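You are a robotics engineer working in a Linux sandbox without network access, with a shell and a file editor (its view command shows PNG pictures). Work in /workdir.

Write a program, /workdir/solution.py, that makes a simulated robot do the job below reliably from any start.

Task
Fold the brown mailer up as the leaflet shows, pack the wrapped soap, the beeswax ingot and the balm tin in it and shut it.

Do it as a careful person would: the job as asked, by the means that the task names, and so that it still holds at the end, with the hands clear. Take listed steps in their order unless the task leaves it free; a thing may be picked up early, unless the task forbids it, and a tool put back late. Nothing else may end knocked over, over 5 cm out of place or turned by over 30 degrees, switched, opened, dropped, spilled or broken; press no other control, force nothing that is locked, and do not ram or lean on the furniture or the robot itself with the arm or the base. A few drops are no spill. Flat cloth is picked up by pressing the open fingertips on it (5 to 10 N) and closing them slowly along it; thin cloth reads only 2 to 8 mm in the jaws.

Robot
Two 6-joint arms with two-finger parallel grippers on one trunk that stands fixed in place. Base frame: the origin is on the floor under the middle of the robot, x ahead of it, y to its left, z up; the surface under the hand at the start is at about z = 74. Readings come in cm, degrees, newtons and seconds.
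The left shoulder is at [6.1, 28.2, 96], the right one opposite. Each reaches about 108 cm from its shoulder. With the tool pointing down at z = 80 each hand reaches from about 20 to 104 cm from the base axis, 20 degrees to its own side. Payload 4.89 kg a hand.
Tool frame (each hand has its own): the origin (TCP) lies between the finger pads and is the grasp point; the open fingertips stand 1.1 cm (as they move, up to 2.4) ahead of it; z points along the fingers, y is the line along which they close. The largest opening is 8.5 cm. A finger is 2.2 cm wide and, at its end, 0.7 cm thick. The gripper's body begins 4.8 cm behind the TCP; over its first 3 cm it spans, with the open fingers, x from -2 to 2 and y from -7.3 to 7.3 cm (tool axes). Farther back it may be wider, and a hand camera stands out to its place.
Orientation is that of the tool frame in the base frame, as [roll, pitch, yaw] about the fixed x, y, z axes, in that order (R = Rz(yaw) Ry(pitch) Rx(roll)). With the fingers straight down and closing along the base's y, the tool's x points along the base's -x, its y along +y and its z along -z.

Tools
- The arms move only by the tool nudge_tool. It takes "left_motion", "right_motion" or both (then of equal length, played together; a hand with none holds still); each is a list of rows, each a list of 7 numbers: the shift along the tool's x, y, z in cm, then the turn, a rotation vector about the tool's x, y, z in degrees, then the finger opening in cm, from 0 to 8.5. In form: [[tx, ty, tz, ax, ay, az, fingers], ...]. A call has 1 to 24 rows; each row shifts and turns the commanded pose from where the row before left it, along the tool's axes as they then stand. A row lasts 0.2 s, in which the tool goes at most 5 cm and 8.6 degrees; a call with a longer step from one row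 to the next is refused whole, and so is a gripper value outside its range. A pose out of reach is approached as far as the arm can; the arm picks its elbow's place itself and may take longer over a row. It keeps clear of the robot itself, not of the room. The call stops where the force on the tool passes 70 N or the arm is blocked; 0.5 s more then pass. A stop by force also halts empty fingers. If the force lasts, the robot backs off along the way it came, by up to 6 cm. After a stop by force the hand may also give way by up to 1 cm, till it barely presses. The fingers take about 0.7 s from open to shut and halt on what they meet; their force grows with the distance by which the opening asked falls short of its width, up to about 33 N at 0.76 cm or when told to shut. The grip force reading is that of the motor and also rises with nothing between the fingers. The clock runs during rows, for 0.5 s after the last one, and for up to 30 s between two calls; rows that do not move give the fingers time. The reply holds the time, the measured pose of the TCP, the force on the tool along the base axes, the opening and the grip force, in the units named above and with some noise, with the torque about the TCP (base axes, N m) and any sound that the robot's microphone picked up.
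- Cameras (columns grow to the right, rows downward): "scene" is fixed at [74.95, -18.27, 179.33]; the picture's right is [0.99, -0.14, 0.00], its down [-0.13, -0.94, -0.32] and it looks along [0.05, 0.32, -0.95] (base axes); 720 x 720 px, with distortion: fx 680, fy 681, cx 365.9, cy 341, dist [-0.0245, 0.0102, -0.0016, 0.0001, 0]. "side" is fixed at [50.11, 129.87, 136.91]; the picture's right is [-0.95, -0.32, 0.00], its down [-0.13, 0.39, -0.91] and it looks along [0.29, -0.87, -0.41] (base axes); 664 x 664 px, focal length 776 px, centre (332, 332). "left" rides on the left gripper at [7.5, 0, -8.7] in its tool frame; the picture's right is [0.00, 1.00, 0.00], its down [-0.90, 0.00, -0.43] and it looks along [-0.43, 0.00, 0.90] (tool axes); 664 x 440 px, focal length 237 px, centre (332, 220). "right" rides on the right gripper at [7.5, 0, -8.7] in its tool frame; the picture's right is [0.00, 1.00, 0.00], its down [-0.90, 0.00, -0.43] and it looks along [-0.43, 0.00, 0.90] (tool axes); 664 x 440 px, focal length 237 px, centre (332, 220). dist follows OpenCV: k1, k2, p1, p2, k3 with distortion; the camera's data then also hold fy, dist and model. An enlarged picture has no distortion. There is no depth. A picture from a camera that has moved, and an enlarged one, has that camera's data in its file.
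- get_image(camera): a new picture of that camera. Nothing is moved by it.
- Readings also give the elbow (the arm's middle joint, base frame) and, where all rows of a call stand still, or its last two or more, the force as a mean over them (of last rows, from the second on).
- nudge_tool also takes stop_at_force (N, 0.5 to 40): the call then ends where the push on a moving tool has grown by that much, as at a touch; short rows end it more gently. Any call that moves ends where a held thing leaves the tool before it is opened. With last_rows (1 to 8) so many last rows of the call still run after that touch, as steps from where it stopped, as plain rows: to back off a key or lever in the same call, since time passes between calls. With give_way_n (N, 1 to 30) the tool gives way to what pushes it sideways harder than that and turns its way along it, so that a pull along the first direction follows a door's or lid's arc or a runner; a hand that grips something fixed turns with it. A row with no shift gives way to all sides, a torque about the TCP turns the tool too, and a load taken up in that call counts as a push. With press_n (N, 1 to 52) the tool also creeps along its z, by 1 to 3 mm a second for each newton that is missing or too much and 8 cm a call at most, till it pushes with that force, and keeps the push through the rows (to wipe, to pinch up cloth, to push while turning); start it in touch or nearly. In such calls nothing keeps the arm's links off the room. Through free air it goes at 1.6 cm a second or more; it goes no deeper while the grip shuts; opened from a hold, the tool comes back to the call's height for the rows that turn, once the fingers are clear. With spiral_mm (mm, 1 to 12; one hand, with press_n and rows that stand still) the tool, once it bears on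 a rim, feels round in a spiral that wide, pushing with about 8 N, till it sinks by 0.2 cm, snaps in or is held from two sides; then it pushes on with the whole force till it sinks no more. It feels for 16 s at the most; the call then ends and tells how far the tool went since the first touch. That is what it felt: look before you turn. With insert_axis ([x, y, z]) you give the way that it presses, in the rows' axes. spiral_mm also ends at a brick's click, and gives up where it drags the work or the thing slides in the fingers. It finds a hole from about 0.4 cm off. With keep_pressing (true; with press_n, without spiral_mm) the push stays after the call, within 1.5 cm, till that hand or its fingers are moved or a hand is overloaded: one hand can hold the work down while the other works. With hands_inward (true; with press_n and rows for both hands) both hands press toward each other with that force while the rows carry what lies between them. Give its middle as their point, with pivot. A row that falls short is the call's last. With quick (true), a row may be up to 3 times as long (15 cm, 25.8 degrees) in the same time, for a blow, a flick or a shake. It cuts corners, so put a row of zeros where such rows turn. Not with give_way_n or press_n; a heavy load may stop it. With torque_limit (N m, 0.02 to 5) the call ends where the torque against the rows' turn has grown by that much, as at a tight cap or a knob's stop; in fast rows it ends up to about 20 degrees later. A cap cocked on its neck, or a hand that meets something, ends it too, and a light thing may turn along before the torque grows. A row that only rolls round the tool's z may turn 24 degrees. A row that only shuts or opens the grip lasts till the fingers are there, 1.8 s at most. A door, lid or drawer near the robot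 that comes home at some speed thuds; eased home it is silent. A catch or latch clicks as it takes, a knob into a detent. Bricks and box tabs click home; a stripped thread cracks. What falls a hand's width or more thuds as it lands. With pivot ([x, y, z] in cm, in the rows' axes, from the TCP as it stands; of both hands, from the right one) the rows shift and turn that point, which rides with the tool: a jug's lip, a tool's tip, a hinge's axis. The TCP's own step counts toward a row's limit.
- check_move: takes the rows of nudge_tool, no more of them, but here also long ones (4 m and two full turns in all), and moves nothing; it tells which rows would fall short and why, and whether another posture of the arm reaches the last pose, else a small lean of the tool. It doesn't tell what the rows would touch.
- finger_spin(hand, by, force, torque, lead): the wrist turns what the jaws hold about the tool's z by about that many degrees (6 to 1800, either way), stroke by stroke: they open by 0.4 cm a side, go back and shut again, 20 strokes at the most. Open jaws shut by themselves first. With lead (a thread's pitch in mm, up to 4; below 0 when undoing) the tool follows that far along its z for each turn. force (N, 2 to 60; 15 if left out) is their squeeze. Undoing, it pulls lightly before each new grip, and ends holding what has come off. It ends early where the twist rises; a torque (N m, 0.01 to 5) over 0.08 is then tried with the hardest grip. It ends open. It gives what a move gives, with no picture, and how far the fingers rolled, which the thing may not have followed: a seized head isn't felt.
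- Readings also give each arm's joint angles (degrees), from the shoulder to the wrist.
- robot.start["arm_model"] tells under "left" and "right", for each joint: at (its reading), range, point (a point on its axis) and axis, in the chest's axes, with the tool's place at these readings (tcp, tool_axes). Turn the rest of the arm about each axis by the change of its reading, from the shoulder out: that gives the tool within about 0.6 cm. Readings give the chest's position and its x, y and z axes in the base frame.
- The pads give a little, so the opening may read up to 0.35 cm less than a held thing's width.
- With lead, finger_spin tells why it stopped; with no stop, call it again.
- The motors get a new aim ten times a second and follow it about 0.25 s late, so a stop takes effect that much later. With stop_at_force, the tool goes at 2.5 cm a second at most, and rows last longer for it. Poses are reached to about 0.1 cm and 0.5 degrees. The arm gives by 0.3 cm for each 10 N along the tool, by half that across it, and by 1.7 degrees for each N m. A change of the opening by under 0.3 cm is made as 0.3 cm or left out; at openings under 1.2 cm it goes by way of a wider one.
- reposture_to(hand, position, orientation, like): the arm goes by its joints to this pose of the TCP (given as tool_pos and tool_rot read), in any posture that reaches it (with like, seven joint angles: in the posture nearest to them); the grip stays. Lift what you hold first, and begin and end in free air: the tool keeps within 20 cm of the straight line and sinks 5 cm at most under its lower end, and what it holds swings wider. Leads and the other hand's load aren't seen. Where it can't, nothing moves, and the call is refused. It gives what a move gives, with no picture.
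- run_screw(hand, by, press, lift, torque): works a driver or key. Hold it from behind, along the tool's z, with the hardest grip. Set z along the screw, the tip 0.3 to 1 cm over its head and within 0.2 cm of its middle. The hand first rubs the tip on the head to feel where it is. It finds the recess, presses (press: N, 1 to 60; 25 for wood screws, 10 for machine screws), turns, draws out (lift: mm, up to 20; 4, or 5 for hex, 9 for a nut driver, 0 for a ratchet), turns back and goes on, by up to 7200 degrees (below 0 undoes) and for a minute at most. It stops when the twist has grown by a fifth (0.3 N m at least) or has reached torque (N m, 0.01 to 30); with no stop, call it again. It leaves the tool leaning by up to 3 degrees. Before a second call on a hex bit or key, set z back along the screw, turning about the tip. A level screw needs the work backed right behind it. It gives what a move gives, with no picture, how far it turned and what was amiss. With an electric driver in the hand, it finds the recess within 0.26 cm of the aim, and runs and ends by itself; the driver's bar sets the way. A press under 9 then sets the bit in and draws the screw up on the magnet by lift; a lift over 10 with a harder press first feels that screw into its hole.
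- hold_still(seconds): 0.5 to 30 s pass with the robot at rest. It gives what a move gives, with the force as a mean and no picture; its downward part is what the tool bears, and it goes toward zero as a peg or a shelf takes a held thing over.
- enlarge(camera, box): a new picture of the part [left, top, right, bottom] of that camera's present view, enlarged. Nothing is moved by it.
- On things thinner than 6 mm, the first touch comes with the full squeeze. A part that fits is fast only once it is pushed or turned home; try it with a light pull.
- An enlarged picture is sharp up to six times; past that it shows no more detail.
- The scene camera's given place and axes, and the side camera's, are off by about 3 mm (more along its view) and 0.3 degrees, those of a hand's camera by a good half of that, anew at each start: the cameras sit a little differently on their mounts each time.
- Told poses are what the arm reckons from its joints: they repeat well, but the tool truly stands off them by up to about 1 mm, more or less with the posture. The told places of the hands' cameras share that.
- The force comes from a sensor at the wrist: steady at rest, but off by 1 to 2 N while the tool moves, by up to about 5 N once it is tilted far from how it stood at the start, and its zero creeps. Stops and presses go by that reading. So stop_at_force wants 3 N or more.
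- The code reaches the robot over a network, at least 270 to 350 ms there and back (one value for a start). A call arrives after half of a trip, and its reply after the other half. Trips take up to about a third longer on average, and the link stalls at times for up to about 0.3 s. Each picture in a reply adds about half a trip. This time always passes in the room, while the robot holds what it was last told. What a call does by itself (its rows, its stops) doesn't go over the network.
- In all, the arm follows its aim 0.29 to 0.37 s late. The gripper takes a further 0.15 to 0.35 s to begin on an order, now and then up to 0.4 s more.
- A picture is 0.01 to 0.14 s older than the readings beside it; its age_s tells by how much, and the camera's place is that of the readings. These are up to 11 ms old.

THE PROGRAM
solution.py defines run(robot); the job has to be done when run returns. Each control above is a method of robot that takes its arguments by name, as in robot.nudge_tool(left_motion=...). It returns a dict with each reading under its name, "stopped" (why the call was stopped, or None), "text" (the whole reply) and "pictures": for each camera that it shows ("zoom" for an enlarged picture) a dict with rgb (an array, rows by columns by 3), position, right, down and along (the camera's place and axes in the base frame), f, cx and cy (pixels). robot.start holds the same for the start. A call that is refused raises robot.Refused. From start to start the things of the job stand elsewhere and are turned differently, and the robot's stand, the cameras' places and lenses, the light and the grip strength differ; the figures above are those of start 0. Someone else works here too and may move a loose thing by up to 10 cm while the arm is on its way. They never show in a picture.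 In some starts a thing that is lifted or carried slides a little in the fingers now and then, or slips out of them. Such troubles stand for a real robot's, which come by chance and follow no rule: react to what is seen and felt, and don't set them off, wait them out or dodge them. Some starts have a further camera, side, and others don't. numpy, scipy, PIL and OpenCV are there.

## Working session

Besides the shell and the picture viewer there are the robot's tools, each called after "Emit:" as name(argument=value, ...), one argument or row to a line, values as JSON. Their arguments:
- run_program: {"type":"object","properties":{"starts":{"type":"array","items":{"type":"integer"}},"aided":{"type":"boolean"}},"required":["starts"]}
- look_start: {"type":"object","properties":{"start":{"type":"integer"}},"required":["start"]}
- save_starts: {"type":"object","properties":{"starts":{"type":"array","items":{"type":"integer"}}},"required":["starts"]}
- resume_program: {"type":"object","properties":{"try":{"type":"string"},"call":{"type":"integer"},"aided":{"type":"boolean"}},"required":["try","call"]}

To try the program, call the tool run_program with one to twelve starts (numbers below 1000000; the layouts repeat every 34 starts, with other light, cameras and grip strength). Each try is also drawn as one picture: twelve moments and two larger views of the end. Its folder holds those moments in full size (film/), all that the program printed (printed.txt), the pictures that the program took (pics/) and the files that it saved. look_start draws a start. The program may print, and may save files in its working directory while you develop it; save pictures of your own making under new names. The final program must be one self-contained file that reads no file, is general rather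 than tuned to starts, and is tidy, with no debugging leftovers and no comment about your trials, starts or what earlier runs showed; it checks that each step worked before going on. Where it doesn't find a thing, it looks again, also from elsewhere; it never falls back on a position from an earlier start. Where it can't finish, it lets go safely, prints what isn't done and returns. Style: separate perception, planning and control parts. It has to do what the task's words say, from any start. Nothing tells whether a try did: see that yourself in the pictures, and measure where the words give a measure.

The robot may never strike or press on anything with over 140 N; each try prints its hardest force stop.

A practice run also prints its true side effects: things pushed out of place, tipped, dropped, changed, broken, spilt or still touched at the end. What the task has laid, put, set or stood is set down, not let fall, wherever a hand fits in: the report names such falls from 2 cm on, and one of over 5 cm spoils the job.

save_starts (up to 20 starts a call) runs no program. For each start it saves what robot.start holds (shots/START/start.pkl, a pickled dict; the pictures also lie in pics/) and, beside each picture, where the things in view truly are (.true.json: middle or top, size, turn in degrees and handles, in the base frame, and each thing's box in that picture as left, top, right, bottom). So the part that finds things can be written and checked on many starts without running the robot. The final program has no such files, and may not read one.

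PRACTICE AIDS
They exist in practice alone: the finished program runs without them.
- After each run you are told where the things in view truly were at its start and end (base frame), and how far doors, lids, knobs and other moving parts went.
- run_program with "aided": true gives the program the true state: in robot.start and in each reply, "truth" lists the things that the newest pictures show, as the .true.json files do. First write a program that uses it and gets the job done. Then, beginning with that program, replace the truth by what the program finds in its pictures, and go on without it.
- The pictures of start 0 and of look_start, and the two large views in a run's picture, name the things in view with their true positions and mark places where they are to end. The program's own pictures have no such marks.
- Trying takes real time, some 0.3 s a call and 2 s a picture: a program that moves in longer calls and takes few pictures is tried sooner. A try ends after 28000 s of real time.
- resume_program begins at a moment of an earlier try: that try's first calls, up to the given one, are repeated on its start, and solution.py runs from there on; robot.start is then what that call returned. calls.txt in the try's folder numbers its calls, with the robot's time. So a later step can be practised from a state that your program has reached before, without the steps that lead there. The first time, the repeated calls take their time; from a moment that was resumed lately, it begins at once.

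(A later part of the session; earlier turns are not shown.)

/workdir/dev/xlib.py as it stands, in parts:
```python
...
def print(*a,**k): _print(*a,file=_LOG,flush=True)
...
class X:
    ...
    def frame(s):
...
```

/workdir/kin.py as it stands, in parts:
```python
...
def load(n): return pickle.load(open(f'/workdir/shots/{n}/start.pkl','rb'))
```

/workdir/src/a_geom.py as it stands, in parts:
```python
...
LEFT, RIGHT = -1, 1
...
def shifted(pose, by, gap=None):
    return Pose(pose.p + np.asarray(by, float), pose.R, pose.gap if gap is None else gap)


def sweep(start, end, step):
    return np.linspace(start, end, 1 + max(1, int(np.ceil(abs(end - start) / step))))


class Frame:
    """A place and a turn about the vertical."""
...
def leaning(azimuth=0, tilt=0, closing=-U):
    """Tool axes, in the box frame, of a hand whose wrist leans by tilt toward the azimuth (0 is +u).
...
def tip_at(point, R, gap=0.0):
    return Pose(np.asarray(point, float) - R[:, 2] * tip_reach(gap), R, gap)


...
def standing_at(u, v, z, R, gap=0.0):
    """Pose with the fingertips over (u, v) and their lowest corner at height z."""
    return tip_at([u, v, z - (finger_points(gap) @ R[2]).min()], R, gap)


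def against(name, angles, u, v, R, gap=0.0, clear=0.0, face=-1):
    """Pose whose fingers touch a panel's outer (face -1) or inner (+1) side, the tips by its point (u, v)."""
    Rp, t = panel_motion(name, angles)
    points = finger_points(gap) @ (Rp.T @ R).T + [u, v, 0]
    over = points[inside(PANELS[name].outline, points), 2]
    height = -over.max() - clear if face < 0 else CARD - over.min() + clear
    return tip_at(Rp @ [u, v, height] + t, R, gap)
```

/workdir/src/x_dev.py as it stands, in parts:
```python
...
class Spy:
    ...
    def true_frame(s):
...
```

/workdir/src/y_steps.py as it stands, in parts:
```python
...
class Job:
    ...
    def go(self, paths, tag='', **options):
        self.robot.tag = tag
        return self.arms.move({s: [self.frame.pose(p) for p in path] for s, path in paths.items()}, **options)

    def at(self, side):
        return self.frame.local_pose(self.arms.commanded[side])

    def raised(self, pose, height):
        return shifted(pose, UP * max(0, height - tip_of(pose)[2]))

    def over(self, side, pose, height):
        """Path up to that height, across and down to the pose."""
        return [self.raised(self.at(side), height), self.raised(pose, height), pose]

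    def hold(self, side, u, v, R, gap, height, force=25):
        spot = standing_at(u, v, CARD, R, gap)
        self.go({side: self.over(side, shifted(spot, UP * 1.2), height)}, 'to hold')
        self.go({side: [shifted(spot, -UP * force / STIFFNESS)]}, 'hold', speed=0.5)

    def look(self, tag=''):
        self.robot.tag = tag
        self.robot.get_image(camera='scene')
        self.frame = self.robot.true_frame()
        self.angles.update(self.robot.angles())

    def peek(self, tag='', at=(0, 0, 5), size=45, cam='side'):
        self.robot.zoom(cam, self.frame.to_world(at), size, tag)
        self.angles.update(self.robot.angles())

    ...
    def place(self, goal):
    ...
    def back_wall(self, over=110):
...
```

```bash
cd /workdir && cat src/b_ctrl.py src/x_dev.py src/y_steps.py src/e8.py src/z_run.py; cat clr.py; cat lg; cat mont.py
```

```text
# ============================================================================
# Control
# ============================================================================

class Failure(Exception):
    """A step could not be done."""


class Arms:
    """Moves both hands through absolute poses, keeping account of what was commanded."""

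    MAX_ROWS = 24

    def __init__(self, robot):
        self.robot, self.reading = robot, robot.start
        self.commanded = {s: self.measured(s)._replace(gap=float(np.clip(self.gap(s), 0, OPEN))) for s in SIDES}

    def gap(self, side):
        return self.reading[HAND[side] + "_finger_gap"]

    def force(self, side):
        return np.array(self.reading[HAND[side] + "_contact_force"])

    def measured(self, side):
        R = Rotation.from_euler("xyz", self.reading[HAND[side] + "_tool_rot"], degrees=True).as_matrix()
        return Pose(np.array(self.reading[HAND[side] + "_tool_pos"], float), R, self.gap(side))

    def move(self, paths, speed=4.5, turn=8.0, **options):
        """Play the paths ({side: poses}) together. True if a touch that was asked for ended them."""
        steps = self._steps(paths, speed, turn)
        for first in range(0, len(steps), self.MAX_ROWS):
            if self._play(steps[first:first + self.MAX_ROWS], options):
                return True
        return False

    def _steps(self, paths, speed, turn):
        steps, now = [], {s: self.commanded[s] for s in paths}
        for i in range(max(map(len, paths.values()))):
            goal = {s: path[min(i, len(path) - 1)] for s, path in paths.items()}
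            need = max(max(np.linalg.norm(goal[s].p - now[s].p) / speed,
                           np.linalg.norm(turn_between(now[s].R, goal[s].R)) / turn) for s in paths)
            count = max(1, int(np.ceil(need - 1e-6)))
            steps += [{s: blend(now[s], goal[s], k / count) for s in paths} for k in range(1, count + 1)]
            now = goal
        return steps

    def _play(self, steps, options):
        tracks = {s: [self.commanded[s]] + [step[s] for step in steps] for s in steps[0]}
        rows = {HAND[s] + "_motion": [[*map(float, a.R.T @ (b.p - a.p)), *map(float, turn_between(a.R, b.R)),
                                       float(np.clip(b.gap, 0, OPEN))] for a, b in zip(track, track[1:])]
                for s, track in tracks.items()}
        self.reading = self.robot.nudge_tool(**rows, **options)
        stopped = self.reading["stopped"]
        touched = bool(stopped) and "as much as was asked" in stopped
        for s, track in tracks.items():
            if touched:
                self.commanded[s] = self._nearest(track, self.measured(s).p)
            elif stopped:
                self.commanded[s] = self.measured(s)._replace(gap=track[0].gap)
            else:
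                self.commanded[s] = track[-1]
        if stopped and not touched:
            raise Failure("the arm was stopped: " + stopped)
        if "out of reach" in self.reading["text"]:
            raise Failure("a pose was out of reach")
        return touched

    @staticmethod
    def _nearest(track, point):
        options = []
        for a, b in zip(track, track[1:]):
            step = b.p - a.p
            options.append(blend(a, b, np.clip((point - a.p) @ step / (step @ step + 1e-12), 0, 1)))
        return min(options, key=lambda pose: np.linalg.norm(pose.p - point))


# ---- development only ----
import time
np.set_printoptions(precision=2, suppress=True, linewidth=200)
_LOG=open('log.txt','w')
def log(*a): print(*a,file=_LOG,flush=True)
TRUE={'front wall':'front','back wall':'back','lid':'lid','tuck flap':'flap'}
for _s in SIDES:
    for _k,_n in (('front ear','front ear'),('back ear','back ear'),('outer wall','outer'),('wall top','top'),('inner wall','inner'),('lid wing','wing')): TRUE[HAND[_s]+' '+_k]=(_n,_s)
def short(k): return k if isinstance(k,str) else 'LR'[k[1]>0]+k[0].replace('front ','f').replace('back ','b')
class Spy:
    """wraps the robot: logs calls, gathers truth"""
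    def __init__(s,r):
        s._r=r; s.start=r.start; s.Refused=r.Refused; s.n=0; s.T={}; s.fresh={}; s.note(r.start); s.tag=''; s.job=None; s.cams={}
    def note(s,r):
        if r.get('truth'):
            s.fresh={t['name']:t for t in r['truth']}; s.T.update(s.fresh)
    def angles(s,src=None):
        return {TRUE[k[13:]]:t['now'] for k,t in (src or s.fresh).items() if k[13:] in TRUE and 'now' in t}
    def __getattr__(s,name):
        def call(**kw):
            r=getattr(s._r,name)(**kw); s.n+=1; s.note(r)
            o=f'[{s.n}] {s.tag}'; s.tag=''
            if name in ('get_image','enlarge'):
                m=s.fresh.get('brown mailer')
                o+=f" LOOK {kw['camera']} {m and (m['centre'],m['yaw'],m['tilt'])} "+' '.join(f'{short(k)}={v}' for k,v in s.angles().items() if abs(v)>0.6) if r.get('truth') else f" LOOK {kw['camera']}"
            elif name=='nudge_tool':
                st=r['stopped'] or ''
                o+=f" t={r['clock']} {'TOUCH' if 'as much as was asked' in st else st}"
                f=getattr(s.job,'frame',None) or Frame(0,0,0,0)
                for h in ('left','right'):
                    F=np.array(r[h+'_contact_force'])
                    if h+'_motion' in kw or np.linalg.norm(F)>4:
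                        R=Rotation.from_euler('xyz',r[h+'_tool_rot'],degrees=True).as_matrix(); g=r[h+'_finger_gap']
                        o+=f" | {h[0]} {f.to_local(tip_of(Pose(np.array(r[h+'_tool_pos']),R,g)))} F{np.round(F@f.R,1)} g{g} p{r[h+'_joint angles'][0]:.0f}"
                ex=[l for l in r['text'].split('\n') if not l.startswith(('left_','right_','clock','chest','stopped')) and 'joints allow' not in l]
                if ex: o+=' '+str(ex)
            else: o+=' '+name+' '+r['text'][:600]
            log(o)
            return r
        return call
    def true_frame(s):
        m=s.T['brown mailer']; ref={'':(0,0),' front wall':(0,-6.4),' back wall':(0,6.4),' left outer wall':(-10.32,0),' right outer wall':(10.32,0)}
        A=[];Q=[]
        for k,v in ref.items():
            t=s.fresh.get('brown mailer'+k)
            if t: A.append(v); Q.append((t.get('pivot') or t['centre'])[:2])
        yaw=m['yaw']; c=complex(*m['centre'][:2])
        if len(A)>=3:
            A=np.array(A)@[1,1j]; Q=np.array(Q)@[1,1j]; y2=np.degrees(np.angle(((Q-Q.mean())*np.conj(A-A.mean())).sum()))
            yaw=yaw+np.clip(wrap(y2-yaw),-0.5,0.5); c=Q.mean()-np.exp(1j*np.radians(yaw))*A.mean()
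        return Frame(c.real,c.imag,74.0,yaw)
    def zoom(s,cam,P,size,tag=''):
        if cam not in s.cams: s.cams[cam]=(s.start.get('pictures') or {}).get(cam) or s.get_image(camera=cam)['pictures'][cam]
        c=s.cams[cam]; d=np.asarray(P)-c['position']; z=d@c['along']
        x=c['f']*(d@c['right'])/z+c['cx']; y=c['f']*(d@c['down'])/z+c['cy']; r=c['f']*size/z/2
        H,W=c['rgb'].shape[:2]; x=np.clip(x,r,W-r); y=np.clip(y,r,H-r); s.tag=tag
        return s.enlarge(camera=cam,box=[int(x-r),int(y-r),int(x+r),int(y+r)])


STIFFNESS = 22.0  # N per cm that a hand is told to go into what it presses on
AHEAD = Frame(0, 0, 0, -90)


class Job:
    def __init__(self, robot):
        self.robot, self.arms = robot, Arms(robot)
        self.table, self.edge = 74.0, 57.0
        self.angles = {}
        self.frame = None

    # -- moves in the box frame
    def go(self, paths, tag='', **options):
        self.robot.tag = tag
        return self.arms.move({s: [self.frame.pose(p) for p in path] for s, path in paths.items()}, **options)

    def at(self, side):
        return self.frame.local_pose(self.arms.commanded[side])

    def raised(self, pose, height):
        return shifted(pose, UP * max(0, height - tip_of(pose)[2]))

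    def over(self, side, pose, height):
        """Path up to that height, across and down to the pose."""
        return [self.raised(self.at(side), height), self.raised(pose, height), pose]

    def hold(self, side, u, v, R, gap, height, force=25):
        spot = standing_at(u, v, CARD, R, gap)
        self.go({side: self.over(side, shifted(spot, UP * 1.2), height)}, 'to hold')
        self.go({side: [shifted(spot, -UP * force / STIFFNESS)]}, 'hold', speed=0.5)

    def look(self, tag=''):
        self.robot.tag = tag
        self.robot.get_image(camera='scene')
        self.frame = self.robot.true_frame()
        self.angles.update(self.robot.angles())

    def peek(self, tag='', at=(0, 0, 5), size=45, cam='side'):
        self.robot.zoom(cam, self.frame.to_world(at), size, tag)
        self.angles.update(self.robot.angles())

    # -- steps
    def place(self, goal):
        f = self.frame
        way = 1 if wrap(f.yaw - goal.yaw) < -25 else -1
        R = leaning()
        notch = lambda s, clear, z: standing_at(s * (15.75 + PAD_THICKNESS + clear), s * way * (6.45 + PAD_HALF_WIDTH + clear), z, R)
        self.go({s: self.over(s, notch(s, 1.5, 2), 15) for s in SIDES}, 'to cage')
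        self.go({s: [notch(s, 1.5, -0.25), notch(s, 1.5, -0.25), notch(s, 0.2, -0.25), notch(s, 0.2, -0.25)] for s in SIDES}, 'cage', speed=0.7)
        way_points = [Frame(*(f.origin + k * (goal.origin - f.origin)), f.yaw + k * wrap(goal.yaw - f.yaw)) for k in np.linspace(0, 1, 13)[1:]]
        self.robot.tag = 'carry'
        self.arms.move({s: [w.pose(notch(s, 0.2, -0.25)) for w in way_points + [goal]] for s in SIDES}, speed=1.0, turn=3)
        self.frame = goal
        self.go({s: [notch(s, 1.0, -0.1), notch(s, 1.0, 4), notch(s, 4, 14)] for s in SIDES}, 'uncage', speed=2.5)

    def back_wall(self, over=110):
        R = leaning(180, 50, -V)
        seesaw = lambda z: standing_at(3, -10.8, z, leaning(-30, 20))
        under = lambda u, z: standing_at(u, 27.7, z, R)
        self.go({RIGHT: self.over(RIGHT, seesaw(1.2), 8), LEFT: self.over(LEFT, under(-12, 1.5), 8)}, 'to seesaw')
        self.go({RIGHT: [seesaw(-1.3)] * 2}, 'seesaw', speed=0.4)
        self.go({LEFT: [under(-7.0, 1.5)]}, 'under', speed=1.5)
        self.peek('seesaw', (0, 8, 2), 55)
        self.go({RIGHT: [seesaw(1)]}, 'let down', speed=0.4)
        self.hold(RIGHT, 3, -1, leaning(-58, 44), 0, 3)
        self.look('held')
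        path = lambda a: against('flap', {'back': a, 'lid': 13}, -7.0, 27.7, R)
        self.go({LEFT: [path(a) for a in sweep(4, over, 6)] + [path(over)] * 2}, 'fold back')
        self.peek('back over', (0, 0, 10), 50)
        self.go({LEFT: [path(a) for a in sweep(over, over - 40, 6)]}, 'ease')
        self.peek('back free', (0, 0, 10), 50)
        self.go({LEFT: [shifted(self.at(LEFT), (-14, 0, 0))], RIGHT: [self.raised(self.at(RIGHT), 5)]}, 'away')

    def front_wall(self, overs=(107,)):
        R = leaning(-40, 55)
        path = lambda a: against('front', {'front': a}, 3.5, -11.6, R)
        start = path(-12)
        self.go({LEFT: [tip_at((-22, -2, 14), leaning(180, 20))], RIGHT: [shifted(start, (0, -3.5, 7)), shifted(start, (0, -3.5, 0)), start]}, 'under front')
        self.hold(LEFT, -3, -1, leaning(-175, 18), 0, 0)
        a = -12
        for over in overs:
            self.go({RIGHT: [path(a) for a in sweep(a, over, 7)] + [path(over)] * 2}, f'fold front {over}')
            self.peek('front over')
            a = over - 32
            self.go({RIGHT: [path(a) for a in sweep(over, a, 7)]}, 'ease')
            self.peek('front free')
def main(j):
    r=j.robot; j.frame=r.true_frame()
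    for k in range(3):
        j.place(Frame(61.3,22,74,-90))
        j.look('placed')
        if abs(j.frame.origin[0]-61.3)<.6 and abs(j.frame.yaw+90)<2.5: break
    else: return
    j.back_wall()
    j.look('back done')
    j.front_wall((45,90,107))
    r.hold_still(seconds=20)
    j.peek('20 s later')
    j.go({RIGHT:[shifted(j.at(RIGHT),(2,-2,3)),shifted(j.at(RIGHT),(14,-2,12))],LEFT:[j.raised(j.at(LEFT),12),shifted(j.raised(j.at(LEFT),12),(-14,-2,0))]})
    j.look('end')
def run(robot):
    import traceback
    spy=Spy(robot); j=Job(spy); spy.job=j
    try: main(j)
    except Failure as e:
        log('FAIL',e,j.arms.reading['text']); print('FAIL',e); spy.get_image(camera='scene'); spy.get_image(camera='side')
    except Exception as e:
        log(traceback.format_exc()); print('CRASH',repr(e))
"""offline clearance of the gripper model to the panels"""
import sys; sys.path.insert(0,'/workdir')
exec(open('/workdir/src/a_geom.py').read())
np.set_printoptions(precision=1,suppress=True,linewidth=200)
def _box(x,y,z,d=0.6):
    g=np.stack(np.meshgrid(*[np.linspace(a,b,2+int(abs(b-a)/d)) for a,b in (x,y,z)]),-1)
    m=np.zeros(g.shape[:3],bool); m[[0,-1]]=1; m[:,[0,-1]]=1; m[:,:,[0,-1]]=1
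    return g[m]
def _link(a,b,hx,r):
    out=[]
    for c in np.linspace(a,b,9):
        for t in range(0,360,60):
            for x in (-hx,0,hx): out.append((x,c[0]+r*cos(t),c[1]+r*sin(t)))
    return np.array(out)
def _cyl(r,z0,z1): return np.array([(r*cos(t),r*sin(t),z) for t in range(0,360,15) for z in np.arange(z0,z1,1.)])
def parts(g):
    """in tool axes from TCP"""
    t=tip_reach(g); h=g/2; P={}
    fj=np.array([h+0.75,t-4.45]); cj=np.array([h+2.55,t-5.1]); sj=np.array([1.32,-7.75]); a=(1-g/8.5)*0.8
    dj=np.array([3.06+3.15*np.cos(a)+.376*np.sin(a),-8.35+3.15*np.sin(a)-.376*np.cos(a)])
    mir=lambda p:np.vstack([p,p*[1,-1,1]])
    P['pad']=mir(_box((-1.1,1.1),(h,h+.7),(t-3.75,t),.3))
    P['link']=mir(np.vstack([_link(fj,cj,1.35,.6),_link([h+.9,t-2.6],fj+[.6,0],.75,.5),_link(fj,sj,1.95,.6),_link(cj,dj,.8,.6),_link(dj,[3.06,-8.35],1.,.6)]))
    P['body']=np.vstack([_box((-3,3),(-4.2,4.2),(-10,-6.5),1),_cyl(3.9,-19,-9),_cyl(4.5,-29,-19)])
    P['cam']=_box((3.5,9.6),(-2.2,2.2),(-12,-7.8),1)
    P['conn']=_box((-6.5,-3.5),(-1.5,1.5),(-13,-9),1)
    return P
def dist_panel(name,angles,pts):
    R,t=panel_motion(name,angles); q=(pts-t)@R; poly=PANELS[name].outline
    a=poly[None]; b=np.roll(poly,-1,0)[None]; p=q[:,None,:2]; f=np.clip(((p-a)*(b-a)).sum(-1)/((b-a)**2).sum(-1),0,1)
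    d=np.linalg.norm(p-a-f[...,None]*(b-a),axis=-1).min(1); ins=inside(poly,q); d[ins]=0
    dz=np.abs(q[:,2]-.15)-.15
    return np.where(ins,dz,np.hypot(d,np.maximum(dz,0))).min()
def cloud(pose): return {k:v@pose.R.T+pose.p for k,v in parts(pose.gap).items()}
def report(tag,poses,angles,lim=1.5,edge=-4.2,other=None):
    if isinstance(angles,dict): angles=[angles]*len(poses)
    worst={}
    for i,(p,a) in enumerate(zip(poses,angles)):
        C=cloud(p)
        for k,pts in C.items():
            for n in PANELS:
                d=dist_panel(n,a,pts)
                if d<worst.get((k,n),(lim,))[0]: worst[k,n]=(d,i)
            d=np.maximum(pts[:,2],edge-pts[:,1]).min()
            if d<worst.get((k,'table'),(lim,))[0]: worst[k,'table']=(d,i)
        if other is not None:
            from scipy.spatial import cKDTree
            o=other[i] if isinstance(other,list) else other
            d=cKDTree(np.vstack(list(cloud(o).values()))).query(np.vstack(list(C.values())))[0].min()
            if d<worst.get(('hand','other'),(6,))[0]: worst['hand','other']=(d,i)
    print(tag,'; '.join(f'{k}-{n if isinstance(n,str) else "LR"[n[1]>0]+n[0]} {d:.1f}@{i}' for (k,n),(d,i) in sorted(worst.items(),key=lambda kv:kv[1][0])))
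import kin
_st=kin.load(33); ARM={LEFT:kin.Arm(_st,'left'),RIGHT:kin.Arm(_st,'right')}
def joints(side,pose,y0=22,x0=61.3):
    w=Frame(x0,y0,74,-90).pose(pose); A=ARM[side]; q=A.at; s=Pose(*A.fk(q)[:2],0)
    for f in np.linspace(0,1,8): b=blend(s,w,f); q,e=A.ik(b.p,b.R,q)
    return q,round(e,1)
def caps(side,pose,y0=22,x0=61.3):
    q,e=joints(side,pose,y0,x0); x,R,P,A=ARM[side].fk(q); z=R[:,2]; n=unit(P[4]-P[3]); w3=P[5]
    c=x-z*24.2; t=unit(c-P[4])
    return [(x-z*12,c-z*3,4.6),(c,P[4]-t*3,4.6),(P[4],P[3]-n*3,4.6),(P[3],P[2],4.8),(P[2]-n*3,P[2]+n*15,6.5),(P[2]+n*13.1,P[1],6.5)]
def armgap(L,R,y0=22,x0=61.3):
    best=99
    for a,b,r in caps(LEFT,L,y0,x0):
        for c,d,s in caps(RIGHT,R,y0,x0):
            best=min(best,np.linalg.norm(np.linspace(a,b,15)[:,None]-np.linspace(c,d,15)[None],axis=-1).min()-r-s)
    return round(best,1)
def jj(side,poses,ys=(22,34),x0=61.3):
    for y0 in ys:
        Q=[joints(side,p,y0,x0) for p in poses]; q=np.array([a for a,b in Q])
        print('   ',HAND[side],y0,'min',q.min(0).round(),'max',q.max(0).round(),'err',max(b for a,b in Q))
#!/bin/bash
for r in /workdir/runs/$1*; do echo $r; find $r -name log.txt | xargs tail -n ${2:-+1} | sed 's/ rt=[0-9.]*//; s/brown mailer //g; s/  */ /g' | cut -c1-${3:-220}; done
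import sys,glob
from PIL import Image,ImageDraw
def mont(files,out='pics/m.png',cols=4,w=400):
    ims=[Image.open(f).convert('RGB') for f in files]
    cols=min(cols,len(ims)); rows=(len(ims)+cols-1)//cols
    h=max(int(i.height*w/i.width) for i in ims)
    W=Image.new('RGB',(cols*w,rows*h))
    for k,(i,f) in enumerate(zip(ims,files)):
        i=i.resize((w,int(i.height*w/i.width)),Image.LANCZOS); ImageDraw.Draw(i).text((3,3),f.split('/')[-1][:-4],fill=(255,0,0))
        W.paste(i,((k%cols)*w,(k//cols)*h))
    W.save(out)
if __name__=='__main__':
    run=sorted(glob.glob(f'runs/{sys.argv[1]}*'))[-1]
    fs=[f for f in sorted(glob.glob(run+'/pics/*.png')) if '/000_' not in f]
    sel=sys.argv[2] if len(sys.argv)>2 else ':'
    if ':' in sel: fs=eval(f'fs[{sel}]')
    else: fs=[fs[int(i)] for i in sel.split(',')]
    print(run,[f.split('/')[-1][:-4] for f in fs])
    mont(fs,cols=int(sys.argv[3]) if len(sys.argv)>3 else 4,w=int(sys.argv[4]) if len(sys.argv)>4 else 400)
```

View /workdir/pics/leaf.png

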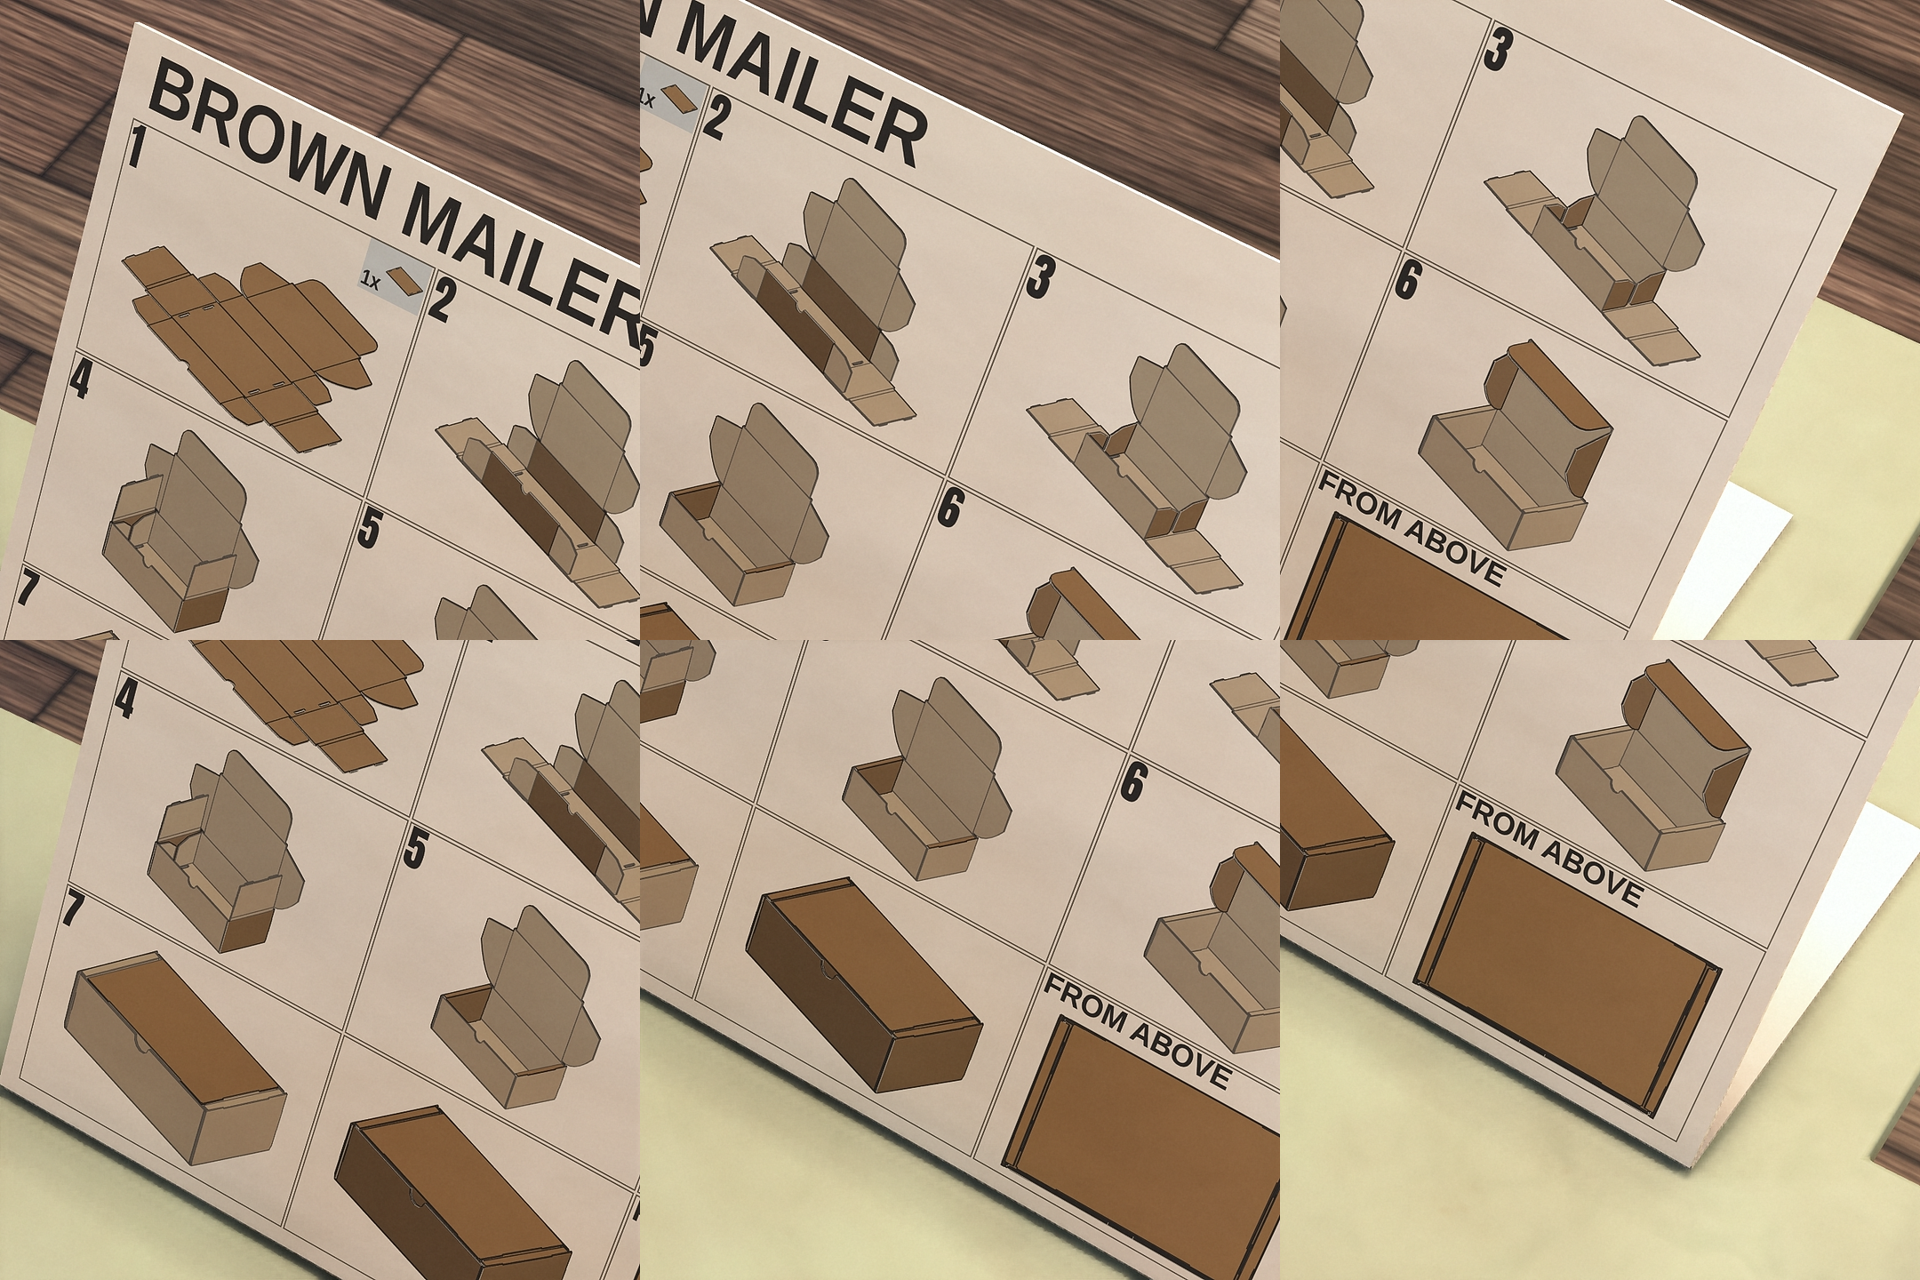

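```bash
cd /workdir && ./lg 013_start33 +1 260; cat kin.py; python3 - <<'E'
import json
t=json.load(open('shots/33/pics/000_scene.true.json'))
for x in (t if isinstance(t,list) else t.get('things',t)): print(x)
E
```

```text
/workdir/runs/013_start33
[1] to cage t=3.6 | l [-17.84 9.1 2.04] F[-0.4 0.3 0.3] g0.0 p-12 | r [17.82 -9.01 2.05] F[-0.2 -0.7 0.6] g0.0 p34
[2] cage t=6.4 | l [-16.64 7.79 -0.01] F[-2.3 2.3 3.5] g0.0 p-12 | r [16.57 -7.78 -0.1 ] F[ 1.7 -1.5 2.7] g0.0 p34
[3] carry t=12.1 | l [-9.29 -5.2 -0.03] F[-4. 2.4 4.6] g0.0 p-9 | r [ 25.52 -16.93 -0.22] F[ 0.9 -0.8 -0.2] g0.0 p34
[4] t=13.3 | l [-9.27 -5.21 -0.04] F[-3.8 2.1 4.8] g0.0 p-9 | r [ 25.53 -16.91 -0.21] F[ 0.8 -0.7 -0.1] g0.0 p33
[5] uncage t=15.8 | l [-20.32 11.55 14.01] F[-0.3 0.4 -0.1] g0.0 p-12 | r [ 20.32 -11.54 14.01] F[ 0.5 0.2 -0.3] g0.0 p32
[6] placed LOOK scene ([61.5, 22.1, 74.2], -90.0, 0) 
[7] to seesaw t=20.5 | l [-11.99 27.74 2.38] F[0.1 0.9 0.2] g0.0 p-18 | r [ 2.96 -10.84 1.66] F[0.8 1.1 0.4] g0.0 p41
[8] seesaw t=23.1 | r [ 2.95 -10.81 -0.86] F[-0.3 0.6 1.8] g0.0 p41
[9] under t=24.8 | l [-6.95 27.68 2.39] F[-0.3 0.5 -0.8] g0.0 p-14
[10] seesaw LOOK side ([61.4, 22.0, 74.9], -90.0, 10) front=-2.2 back=-0.9
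[11] let down t=27.4 | r [ 2.96 -10.82 1.41] F[ 0.5 -0.1 0. ] g0.0 p41
[12] to hold t=29.5 | r [ 3.02 -1.02 2.41] F[0.6 0.5 1.5] g0.0 p41
[13] hold t=31.5 | r [ 2.98 -0.96 0.92] F[ 5.7 -0.8 16.2] g0.0 p41
[14] held LOOK scene ([61.5, 22.0, 74.1], -91.0, 0) front=-1.6 lid=6.4 back=8.8
[15] fold back t=37.1 | l [-6.94 -2.85 19.36] F[-0.4 1.6 -0.1] g0.0 p-22 | r [ 2.94 -0.82 0.89] F[ 4.7 1.7 17.6] g0.0 p41
[16] back over LOOK side ([61.6, 21.9, 74.1], -92.0, 0) back=114.0 front=-1.4 flap=1.8 lid=7.9
[17] ease t=40.0 | l [-6.92 11.55 20.78] F[-0.7 0.7 -0.1] g0.0 p-18 | r [ 2.93 -0.82 0.89] F[ 4. 0.9 17.8] g0.0 p41
[18] back free LOOK side ([61.6, 21.9, 74.1], -92.0, 0) front=-1.4 flap=1.8 back=78.9 lid=3.4
[19] away t=42.2 | l [-20.97 11.52 20.8 ] F[ 0.2 0.5 -0.3] g0.0 p-28 | r [ 2.88 -0.99 5.01] F[0.5 0.9 0.5] g0.0 p41
[20] back done LOOK scene ([61.5, 22.0, 74.1], -92.0, 0) front=-1.4 back=51.0
[21] under front t=46.6 | l [-21.96 -1.97 13.95] F[-0.4 0.9 -0.5] g0.0 p-26 | r [ 3.44 -10.79 -4.41] F[0.5 0.4 0.8] g0.0 p42
[22] to hold t=49.1 | l [-2.92 -0.96 1.67] F[ 0.1 0.1 -0.2] g0.0 p-5
[23] hold t=51.1 | l [-2.94 -0.93 0.32] F[ 0.9 -5. 22.8] g0.0 p-5
[24] fold front 45 t=54.4 | l [-2.94 -0.92 0.32] F[ 0.6 -5.2 24.2] g0.0 p-5 | r [ 3.46 -11.04 2.95] F[-0.1 -1. -2. ] g0.0 p42
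[25] front over LOOK side ([62.1, 21.9, 74.1], -90.0, 0) front=41.0 back=49.9
[26] ease t=57.0 | l [-2.94 -0.9 0.32] F[ 1.2 -5. 23.8] g0.0 p-5 | r [ 3.51 -12.07 -1.09] F[0.5 1.1 1. ] g0.0 p42
[27] front free LOOK side ([62.1, 21.9, 74.1], -90.0, 0) front=18.5 back=49.9
[28] fold front 90 t=61.2 | l [-2.95 -0.87 0.29] F[ 1.4 -4.2 23.4] g0.0 p-5 | r [ 3.44 -7.67 5.47] F[-0. -2.4 -1.6] g0.0 p39
[29] front over LOOK side ([62.1, 21.9, 74.1], -90.0, 0) front=81.3 back=49.9
[30] ease t=63.8 | l [-2.95 -0.87 0.29] F[ 1.8 -3.5 23.7] g0.0 p-5 | r [ 3.47 -10.29 3.94] F[1.3 0.2 0.9] g0.0 p41
[31] front free LOOK side ([62.1, 21.9, 74.1], -90.0, 0) front=51.8 back=49.9
[32] fold front 107 t=67.2 | l [-2.95 -0.86 0.29] F[ 1.5 -3.6 23.4] g0.0 p-5 | r [ 3.46 -5.98 5.51] F[ 0.1 -2.8 -0.5] g0.0 p38
[33] front over LOOK side ([62.1, 21.9, 74.1], -90.0, 0) front=97.4 back=49.9
[34] ease t=69.9 | l [-2.95 -0.85 0.29] F[ 1.3 -3.6 23.5] g0.0 p-5 | r [ 3.51 -9. 4.88] F[1.1 0. 1. ] g0.0 p40
[35] front free LOOK side ([62.1, 21.9, 74.1], -90.0, 0) front=67.2 back=49.9
[36] hold_still clock: 91.1
left_tool_pos: [60.72, 25.75, 76.59]
left_tool_rot: [-161.7, 1.7, 178.6]
left_contact_force: [-3.0, -1.1, 23.5]
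left_mean force: [-3.11, -1.21, 23.4]
left_ft_torque: [-0.06, 0.2, 0.02]
left_finger_gap: 0.0
left_gripper_force: 24.5
left_joint angles: [-5.1, 31.0, 0.0, 115.9, 146.3, 71.6, -6.9]
left_elbow: [27.89, 43.2, 132.42]
right_tool_pos: [51.04, 17.27, 80.29]
right_tool_rot: [141.1, 42.6, 178.3]
right_contact_force: [0.6, -0.6, 0.3]
right_mean force: [0.44, -0.56, 0.33]
right_ft_torque: [-0.08, 0.2, 0.16]
right_finger_gap: 0.0
right_gripper_force: 22.2
right_joint angles: [40.2
[37] 20 s later LOOK side ([62.2, 21.9, 74.1], -90.0, 0) front=66.9 back=49.9
[38] t=94.0 | l [-17.01 -2.98 12.02] F[ 0.4 0.2 -0.4] g0.0 p-21 | r [ 17.46 -11.03 16.81] F[0.6 0.7 1.1] g0.0 p28
[39] end LOOK scene ([62.4, 21.9, 74.2], -89.0, 0) front=50.4
import numpy as np, pickle
from scipy.spatial.transform import Rotation as Rot
np.set_printoptions(precision=1, suppress=True, linewidth=200)
def rotm(a,deg):
    a=np.asarray(a,float); t=np.radians(deg); K=np.array([[0,-a[2],a[1]],[a[2],0,-a[0]],[-a[1],a[0],0]])
    return np.eye(3)+np.sin(t)*K+(1-np.cos(t))*K@K
class Arm:
    def __init__(s,start,h):
        m=start['arm_model'][h]; k=[0,1,3,4,5,6]
        C=np.array(start['chest axes'],float).T; o=np.array(start['chest position'],float)
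        s.at=np.array(m['at'])[k]; s.ax=[C@np.array(m['axis'][i])/np.linalg.norm(m['axis'][i]) for i in k]; s.pt=[o+C@m['point'][i] for i in k]
        s.tcp=o+C@m['tcp']; s.R=C@np.array(m['tool_axes']).T; s.rng=np.array(m['range'])[k]
        u,_,vt=np.linalg.svd(s.R); s.R=u@vt
    def fk(s,q):
        R=np.eye(3); t=np.zeros(3); P=[];A=[]
        for a,p,d in zip(s.ax,s.pt,q-s.at):
            P.append(R@p+t); A.append(R@a)
            Q=rotm(a,d); t=t+R@(p-Q@p); R=R@Q
        return R@s.tcp+t,R@s.R,np.array(P),np.array(A)
    def ik(s,p,Rt,q,it=60):
        q=np.array(q,float)
        for _ in range(it):
            x,R,P,A=s.fk(q); e=np.r_[p-x,20*Rot.from_matrix(Rt@R.T).as_rotvec()]
            if np.linalg.norm(e)<0.01: break
            J=np.vstack([np.cross(A,x-P).T,20*A.T]); d=J.T@np.linalg.solve(J@J.T+0.5*np.eye(6),e)
            d=np.degrees(d); q+=d*min(1,12/np.abs(d).max())
        return q,np.linalg.norm(e)
def load(n): return pickle.load(open(f'/workdir/shots/{n}/start.pkl','rb'))
{'name': 'brown mailer', 'centre': [73.3, 28.8, 74.1], 'size': [20.6, 12.8, 0.3], 'yaw': -97.0, 'tilt': 0, 'foot_top_z': [74.0, 74.3], 'box': [287, 414, 406, 569]}
{'name': 'wrapped soap', 'centre': [89.6, -13.8, 75.8], 'size': [7.4, 4.8, 1.9], 'yaw': -15.0, 'tilt': 0, 'foot_top_z': [74.9, 76.8], 'box': [378, 209, 426, 255]}
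{'name': 'brown mailer inside', 'top': [73.7, 28.8, 74.3], 'size': [16.2, 10.1], 'yaw': -97.0}
{'name': 'beeswax ingot', 'centre': [87.5, -21.7, 75.7], 'size': [8.0, 3.2, 1.6], 'yaw': -15.0, 'tilt': 0, 'foot_top_z': [74.9, 76.5], 'box': [412, 184, 455, 224]}
{'name': 'balm tin', 'centre': [85.5, -29.7, 75.7], 'size': [5.0, 5.0, 1.7], 'yaw': -15.0, 'tilt': 0, 'foot_top_z': [74.9, 76.6], 'box': [449, 162, 477, 190]}
{'name': 'brown mailer front wall', 'centre': [63.6, 30.0, 74.1], 'moves': 'turns', 'axis': [0.12, 0.99, 0.0], 'pivot': [66.9, 29.6, 74.1], 'now': 0.0, 'shut_open': [90.0, 0.0], 'box': [354, 485, 461, 596]}
{'name': 'brown mailer right front ear', 'centre': [62.2, 17.2, 74.1], 'handles': [[62.3, 14.8, 74.1]], 'moves': 'turns', 'axis': [-0.99, 0.12, 0.0], 'pivot': [62.3, 20.1, 74.1], 'now': -0.0, 'shut_open': [90.0, 0.0]}
{'name': 'brown mailer right outer wall', 'centre': [71.7, 15.2, 74.1], 'moves': 'turns', 'axis': [-0.99, 0.12, 0.0], 'pivot': [72.1, 18.6, 74.1], 'now': 0.0, 'shut_open': [90.0, 0.0], 'box': [367, 382, 412, 430]}
{'name': 'brown mailer right wall top', 'centre': [71.3, 11.5, 74.1], 'moves': 'turns', 'axis': [-0.99, 0.12, 0.0], 'pivot': [71.3, 11.8, 74.1], 'now': 0.0, 'shut_open': [90.0, 0.0], 'box': [393, 381, 415, 399]}
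{'name': 'brown mailer back wall', 'centre': [83.0, 27.7, 74.1], 'moves': 'turns', 'axis': [-0.12, -0.99, 0.0], 'pivot': [79.6, 28.1, 74.1], 'now': -0.0, 'shut_open': [90.0, 0.0], 'box': [256, 392, 365, 516]}
{'name': 'brown mailer right inner wall', 'centre': [70.8, 7.8, 74.1], 'handles': [[70.5, 5.3, 74.1]], 'moves': 'turns', 'axis': [-0.99, 0.12, 0.0], 'pivot': [71.2, 11.2, 74.1], 'now': 0.0, 'shut_open': [90.0, 0.0], 'box': [395, 351, 452, 395]}
{'name': 'brown mailer left front ear', 'centre': [65.2, 42.8, 74.1], 'handles': [[65.8, 45.0, 74.1]], 'moves': 'turns', 'axis': [0.99, -0.12, 0.0], 'pivot': [64.6, 39.9, 74.1], 'now': -0.0, 'shut_open': [90.0, 0.0], 'box': [333, 569, 387, 622]}
{'name': 'brown mailer right back ear', 'centre': [81.4, 14.9, 74.1], 'handles': [[80.7, 12.7, 74.1]], 'moves': 'turns', 'axis': [-0.99, 0.12, 0.0], 'pivot': [81.9, 17.8, 74.1], 'now': 0.0, 'shut_open': [90.0, 0.0], 'box': [334, 370, 384, 415]}
{'name': 'brown mailer left outer wall', 'centre': [74.9, 42.5, 74.1], 'moves': 'turns', 'axis': [0.99, -0.12, 0.0], 'pivot': [74.5, 39.1, 74.1], 'now': 0.0, 'shut_open': [90.0, 0.0], 'box': [259, 517, 352, 608]}
{'name': 'brown mailer left wall top', 'centre': [75.3, 46.2, 74.1], 'moves': 'turns', 'axis': [0.99, -0.12, 0.0], 'pivot': [75.3, 45.9, 74.1], 'now': 0.0, 'shut_open': [90.0, 0.0], 'box': [259, 555, 323, 609]}
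{'name': 'brown mailer left back ear', 'centre': [84.4, 40.5, 74.1], 'handles': [[84.3, 42.9, 74.1]], 'moves': 'turns', 'axis': [0.99, -0.12, 0.0], 'pivot': [84.3, 37.6, 74.1], 'now': 0.0, 'shut_open': [90.0, 0.0], 'box': [240, 490, 288, 544]}
```

```bash
cd /workdir && python3 - <<'E'
s=open('src/y_steps.py').read()
i=s.index('    def back_wall')
s=s[:i]+'''    def back_wall(self, over=160):
        R = leaning(180, 50, -V)
        seesaw = lambda z: standing_at(3, -10.8, z, leaning(-30, 20))
        under = lambda u, z: standing_at(u, 27.7, z, R)
        self.go({RIGHT: self.over(RIGHT, seesaw(1.2), 8), LEFT: self.over(LEFT, under(-12, 1.5), 8)}, 'to seesaw')
        self.go({RIGHT: [seesaw(-1.3)] * 2}, 'seesaw', speed=0.4)
        self.go({LEFT: [under(-7.0, 1.5)]}, 'under', speed=1.5)
        self.go({RIGHT: [seesaw(1)]}, 'let down', speed=0.4)
        self.hold(RIGHT, 21, 0.9, leaning(0, 15, -V), 7.5, 3)
        self.look('held')
        path = lambda a: against('flap', {'back': a, 'lid': 9}, -7.0, 27.7, R)
        self.go({LEFT: [path(a) for a in sweep(4, over, 6)] + [path(over)] * 2}, 'fold back')
        self.peek('back over', (0, 0, 10), 50)
        self.go({LEFT: [path(a) for a in sweep(over, 80, 6)]}, 'ease')
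        self.peek('back free', (0, 0, 10), 50)
        self.go({LEFT: [shifted(self.at(LEFT), (-14, 2, 0))], RIGHT: [self.raised(self.at(RIGHT), 8)]}, 'away')

    def front_wall(self, over=158):
        R = leaning(-40, 55)
        path = lambda a: against('front', {'front': a}, 2.8, -11.6, R)
        start = path(-12)
        self.go({LEFT: [tip_at((-22, -2, 14), leaning(180, 30))],
                 RIGHT: [tip_at((18, -14, 10), leaning(-20, 35)), shifted(start, (0, -3.5, 7)), shifted(start, (0, -3.5, 0)), start]}, 'under front')
        self.hold(LEFT, -7.5, 1, leaning(180, 45), 0, 0, 38)
        self.go({RIGHT: [path(a) for a in sweep(-12, 45, 7)]}, 'break front')
        self.look('front broken')
        self.go({RIGHT: [path(a) for a in sweep(45, over, 7)] + [path(over)] * 2}, f'fold front {over}')
        self.peek('front over')
        self.go({RIGHT: [path(a) for a in sweep(over, 70, 7)]}, 'ease')
        self.peek('front free')
        self.go({RIGHT: [shifted(self.at(RIGHT), (2, -3, 3)), shifted(self.at(RIGHT), (14, -3, 12))],
                 LEFT: [self.raised(self.at(LEFT), 3), tip_at((-20, -2, 12), leaning(180, 30))]})
'''
open('src/y_steps.py','w').write(s)
E
cat > src/e9.py <<'E'
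def main(j):
    r=j.robot; j.frame=r.true_frame()
    for k in range(3):
        j.place(Frame(61.3,22,74,-90))
        j.look('placed')
        if abs(j.frame.origin[0]-61.3)<.6 and abs(j.frame.yaw+90)<2.5: break
    else: return
    j.back_wall()
    j.look('back done')
    j.front_wall()
    j.look('end')
    j.peek('end')
E
./mk e9
```

```text
(no output)
```

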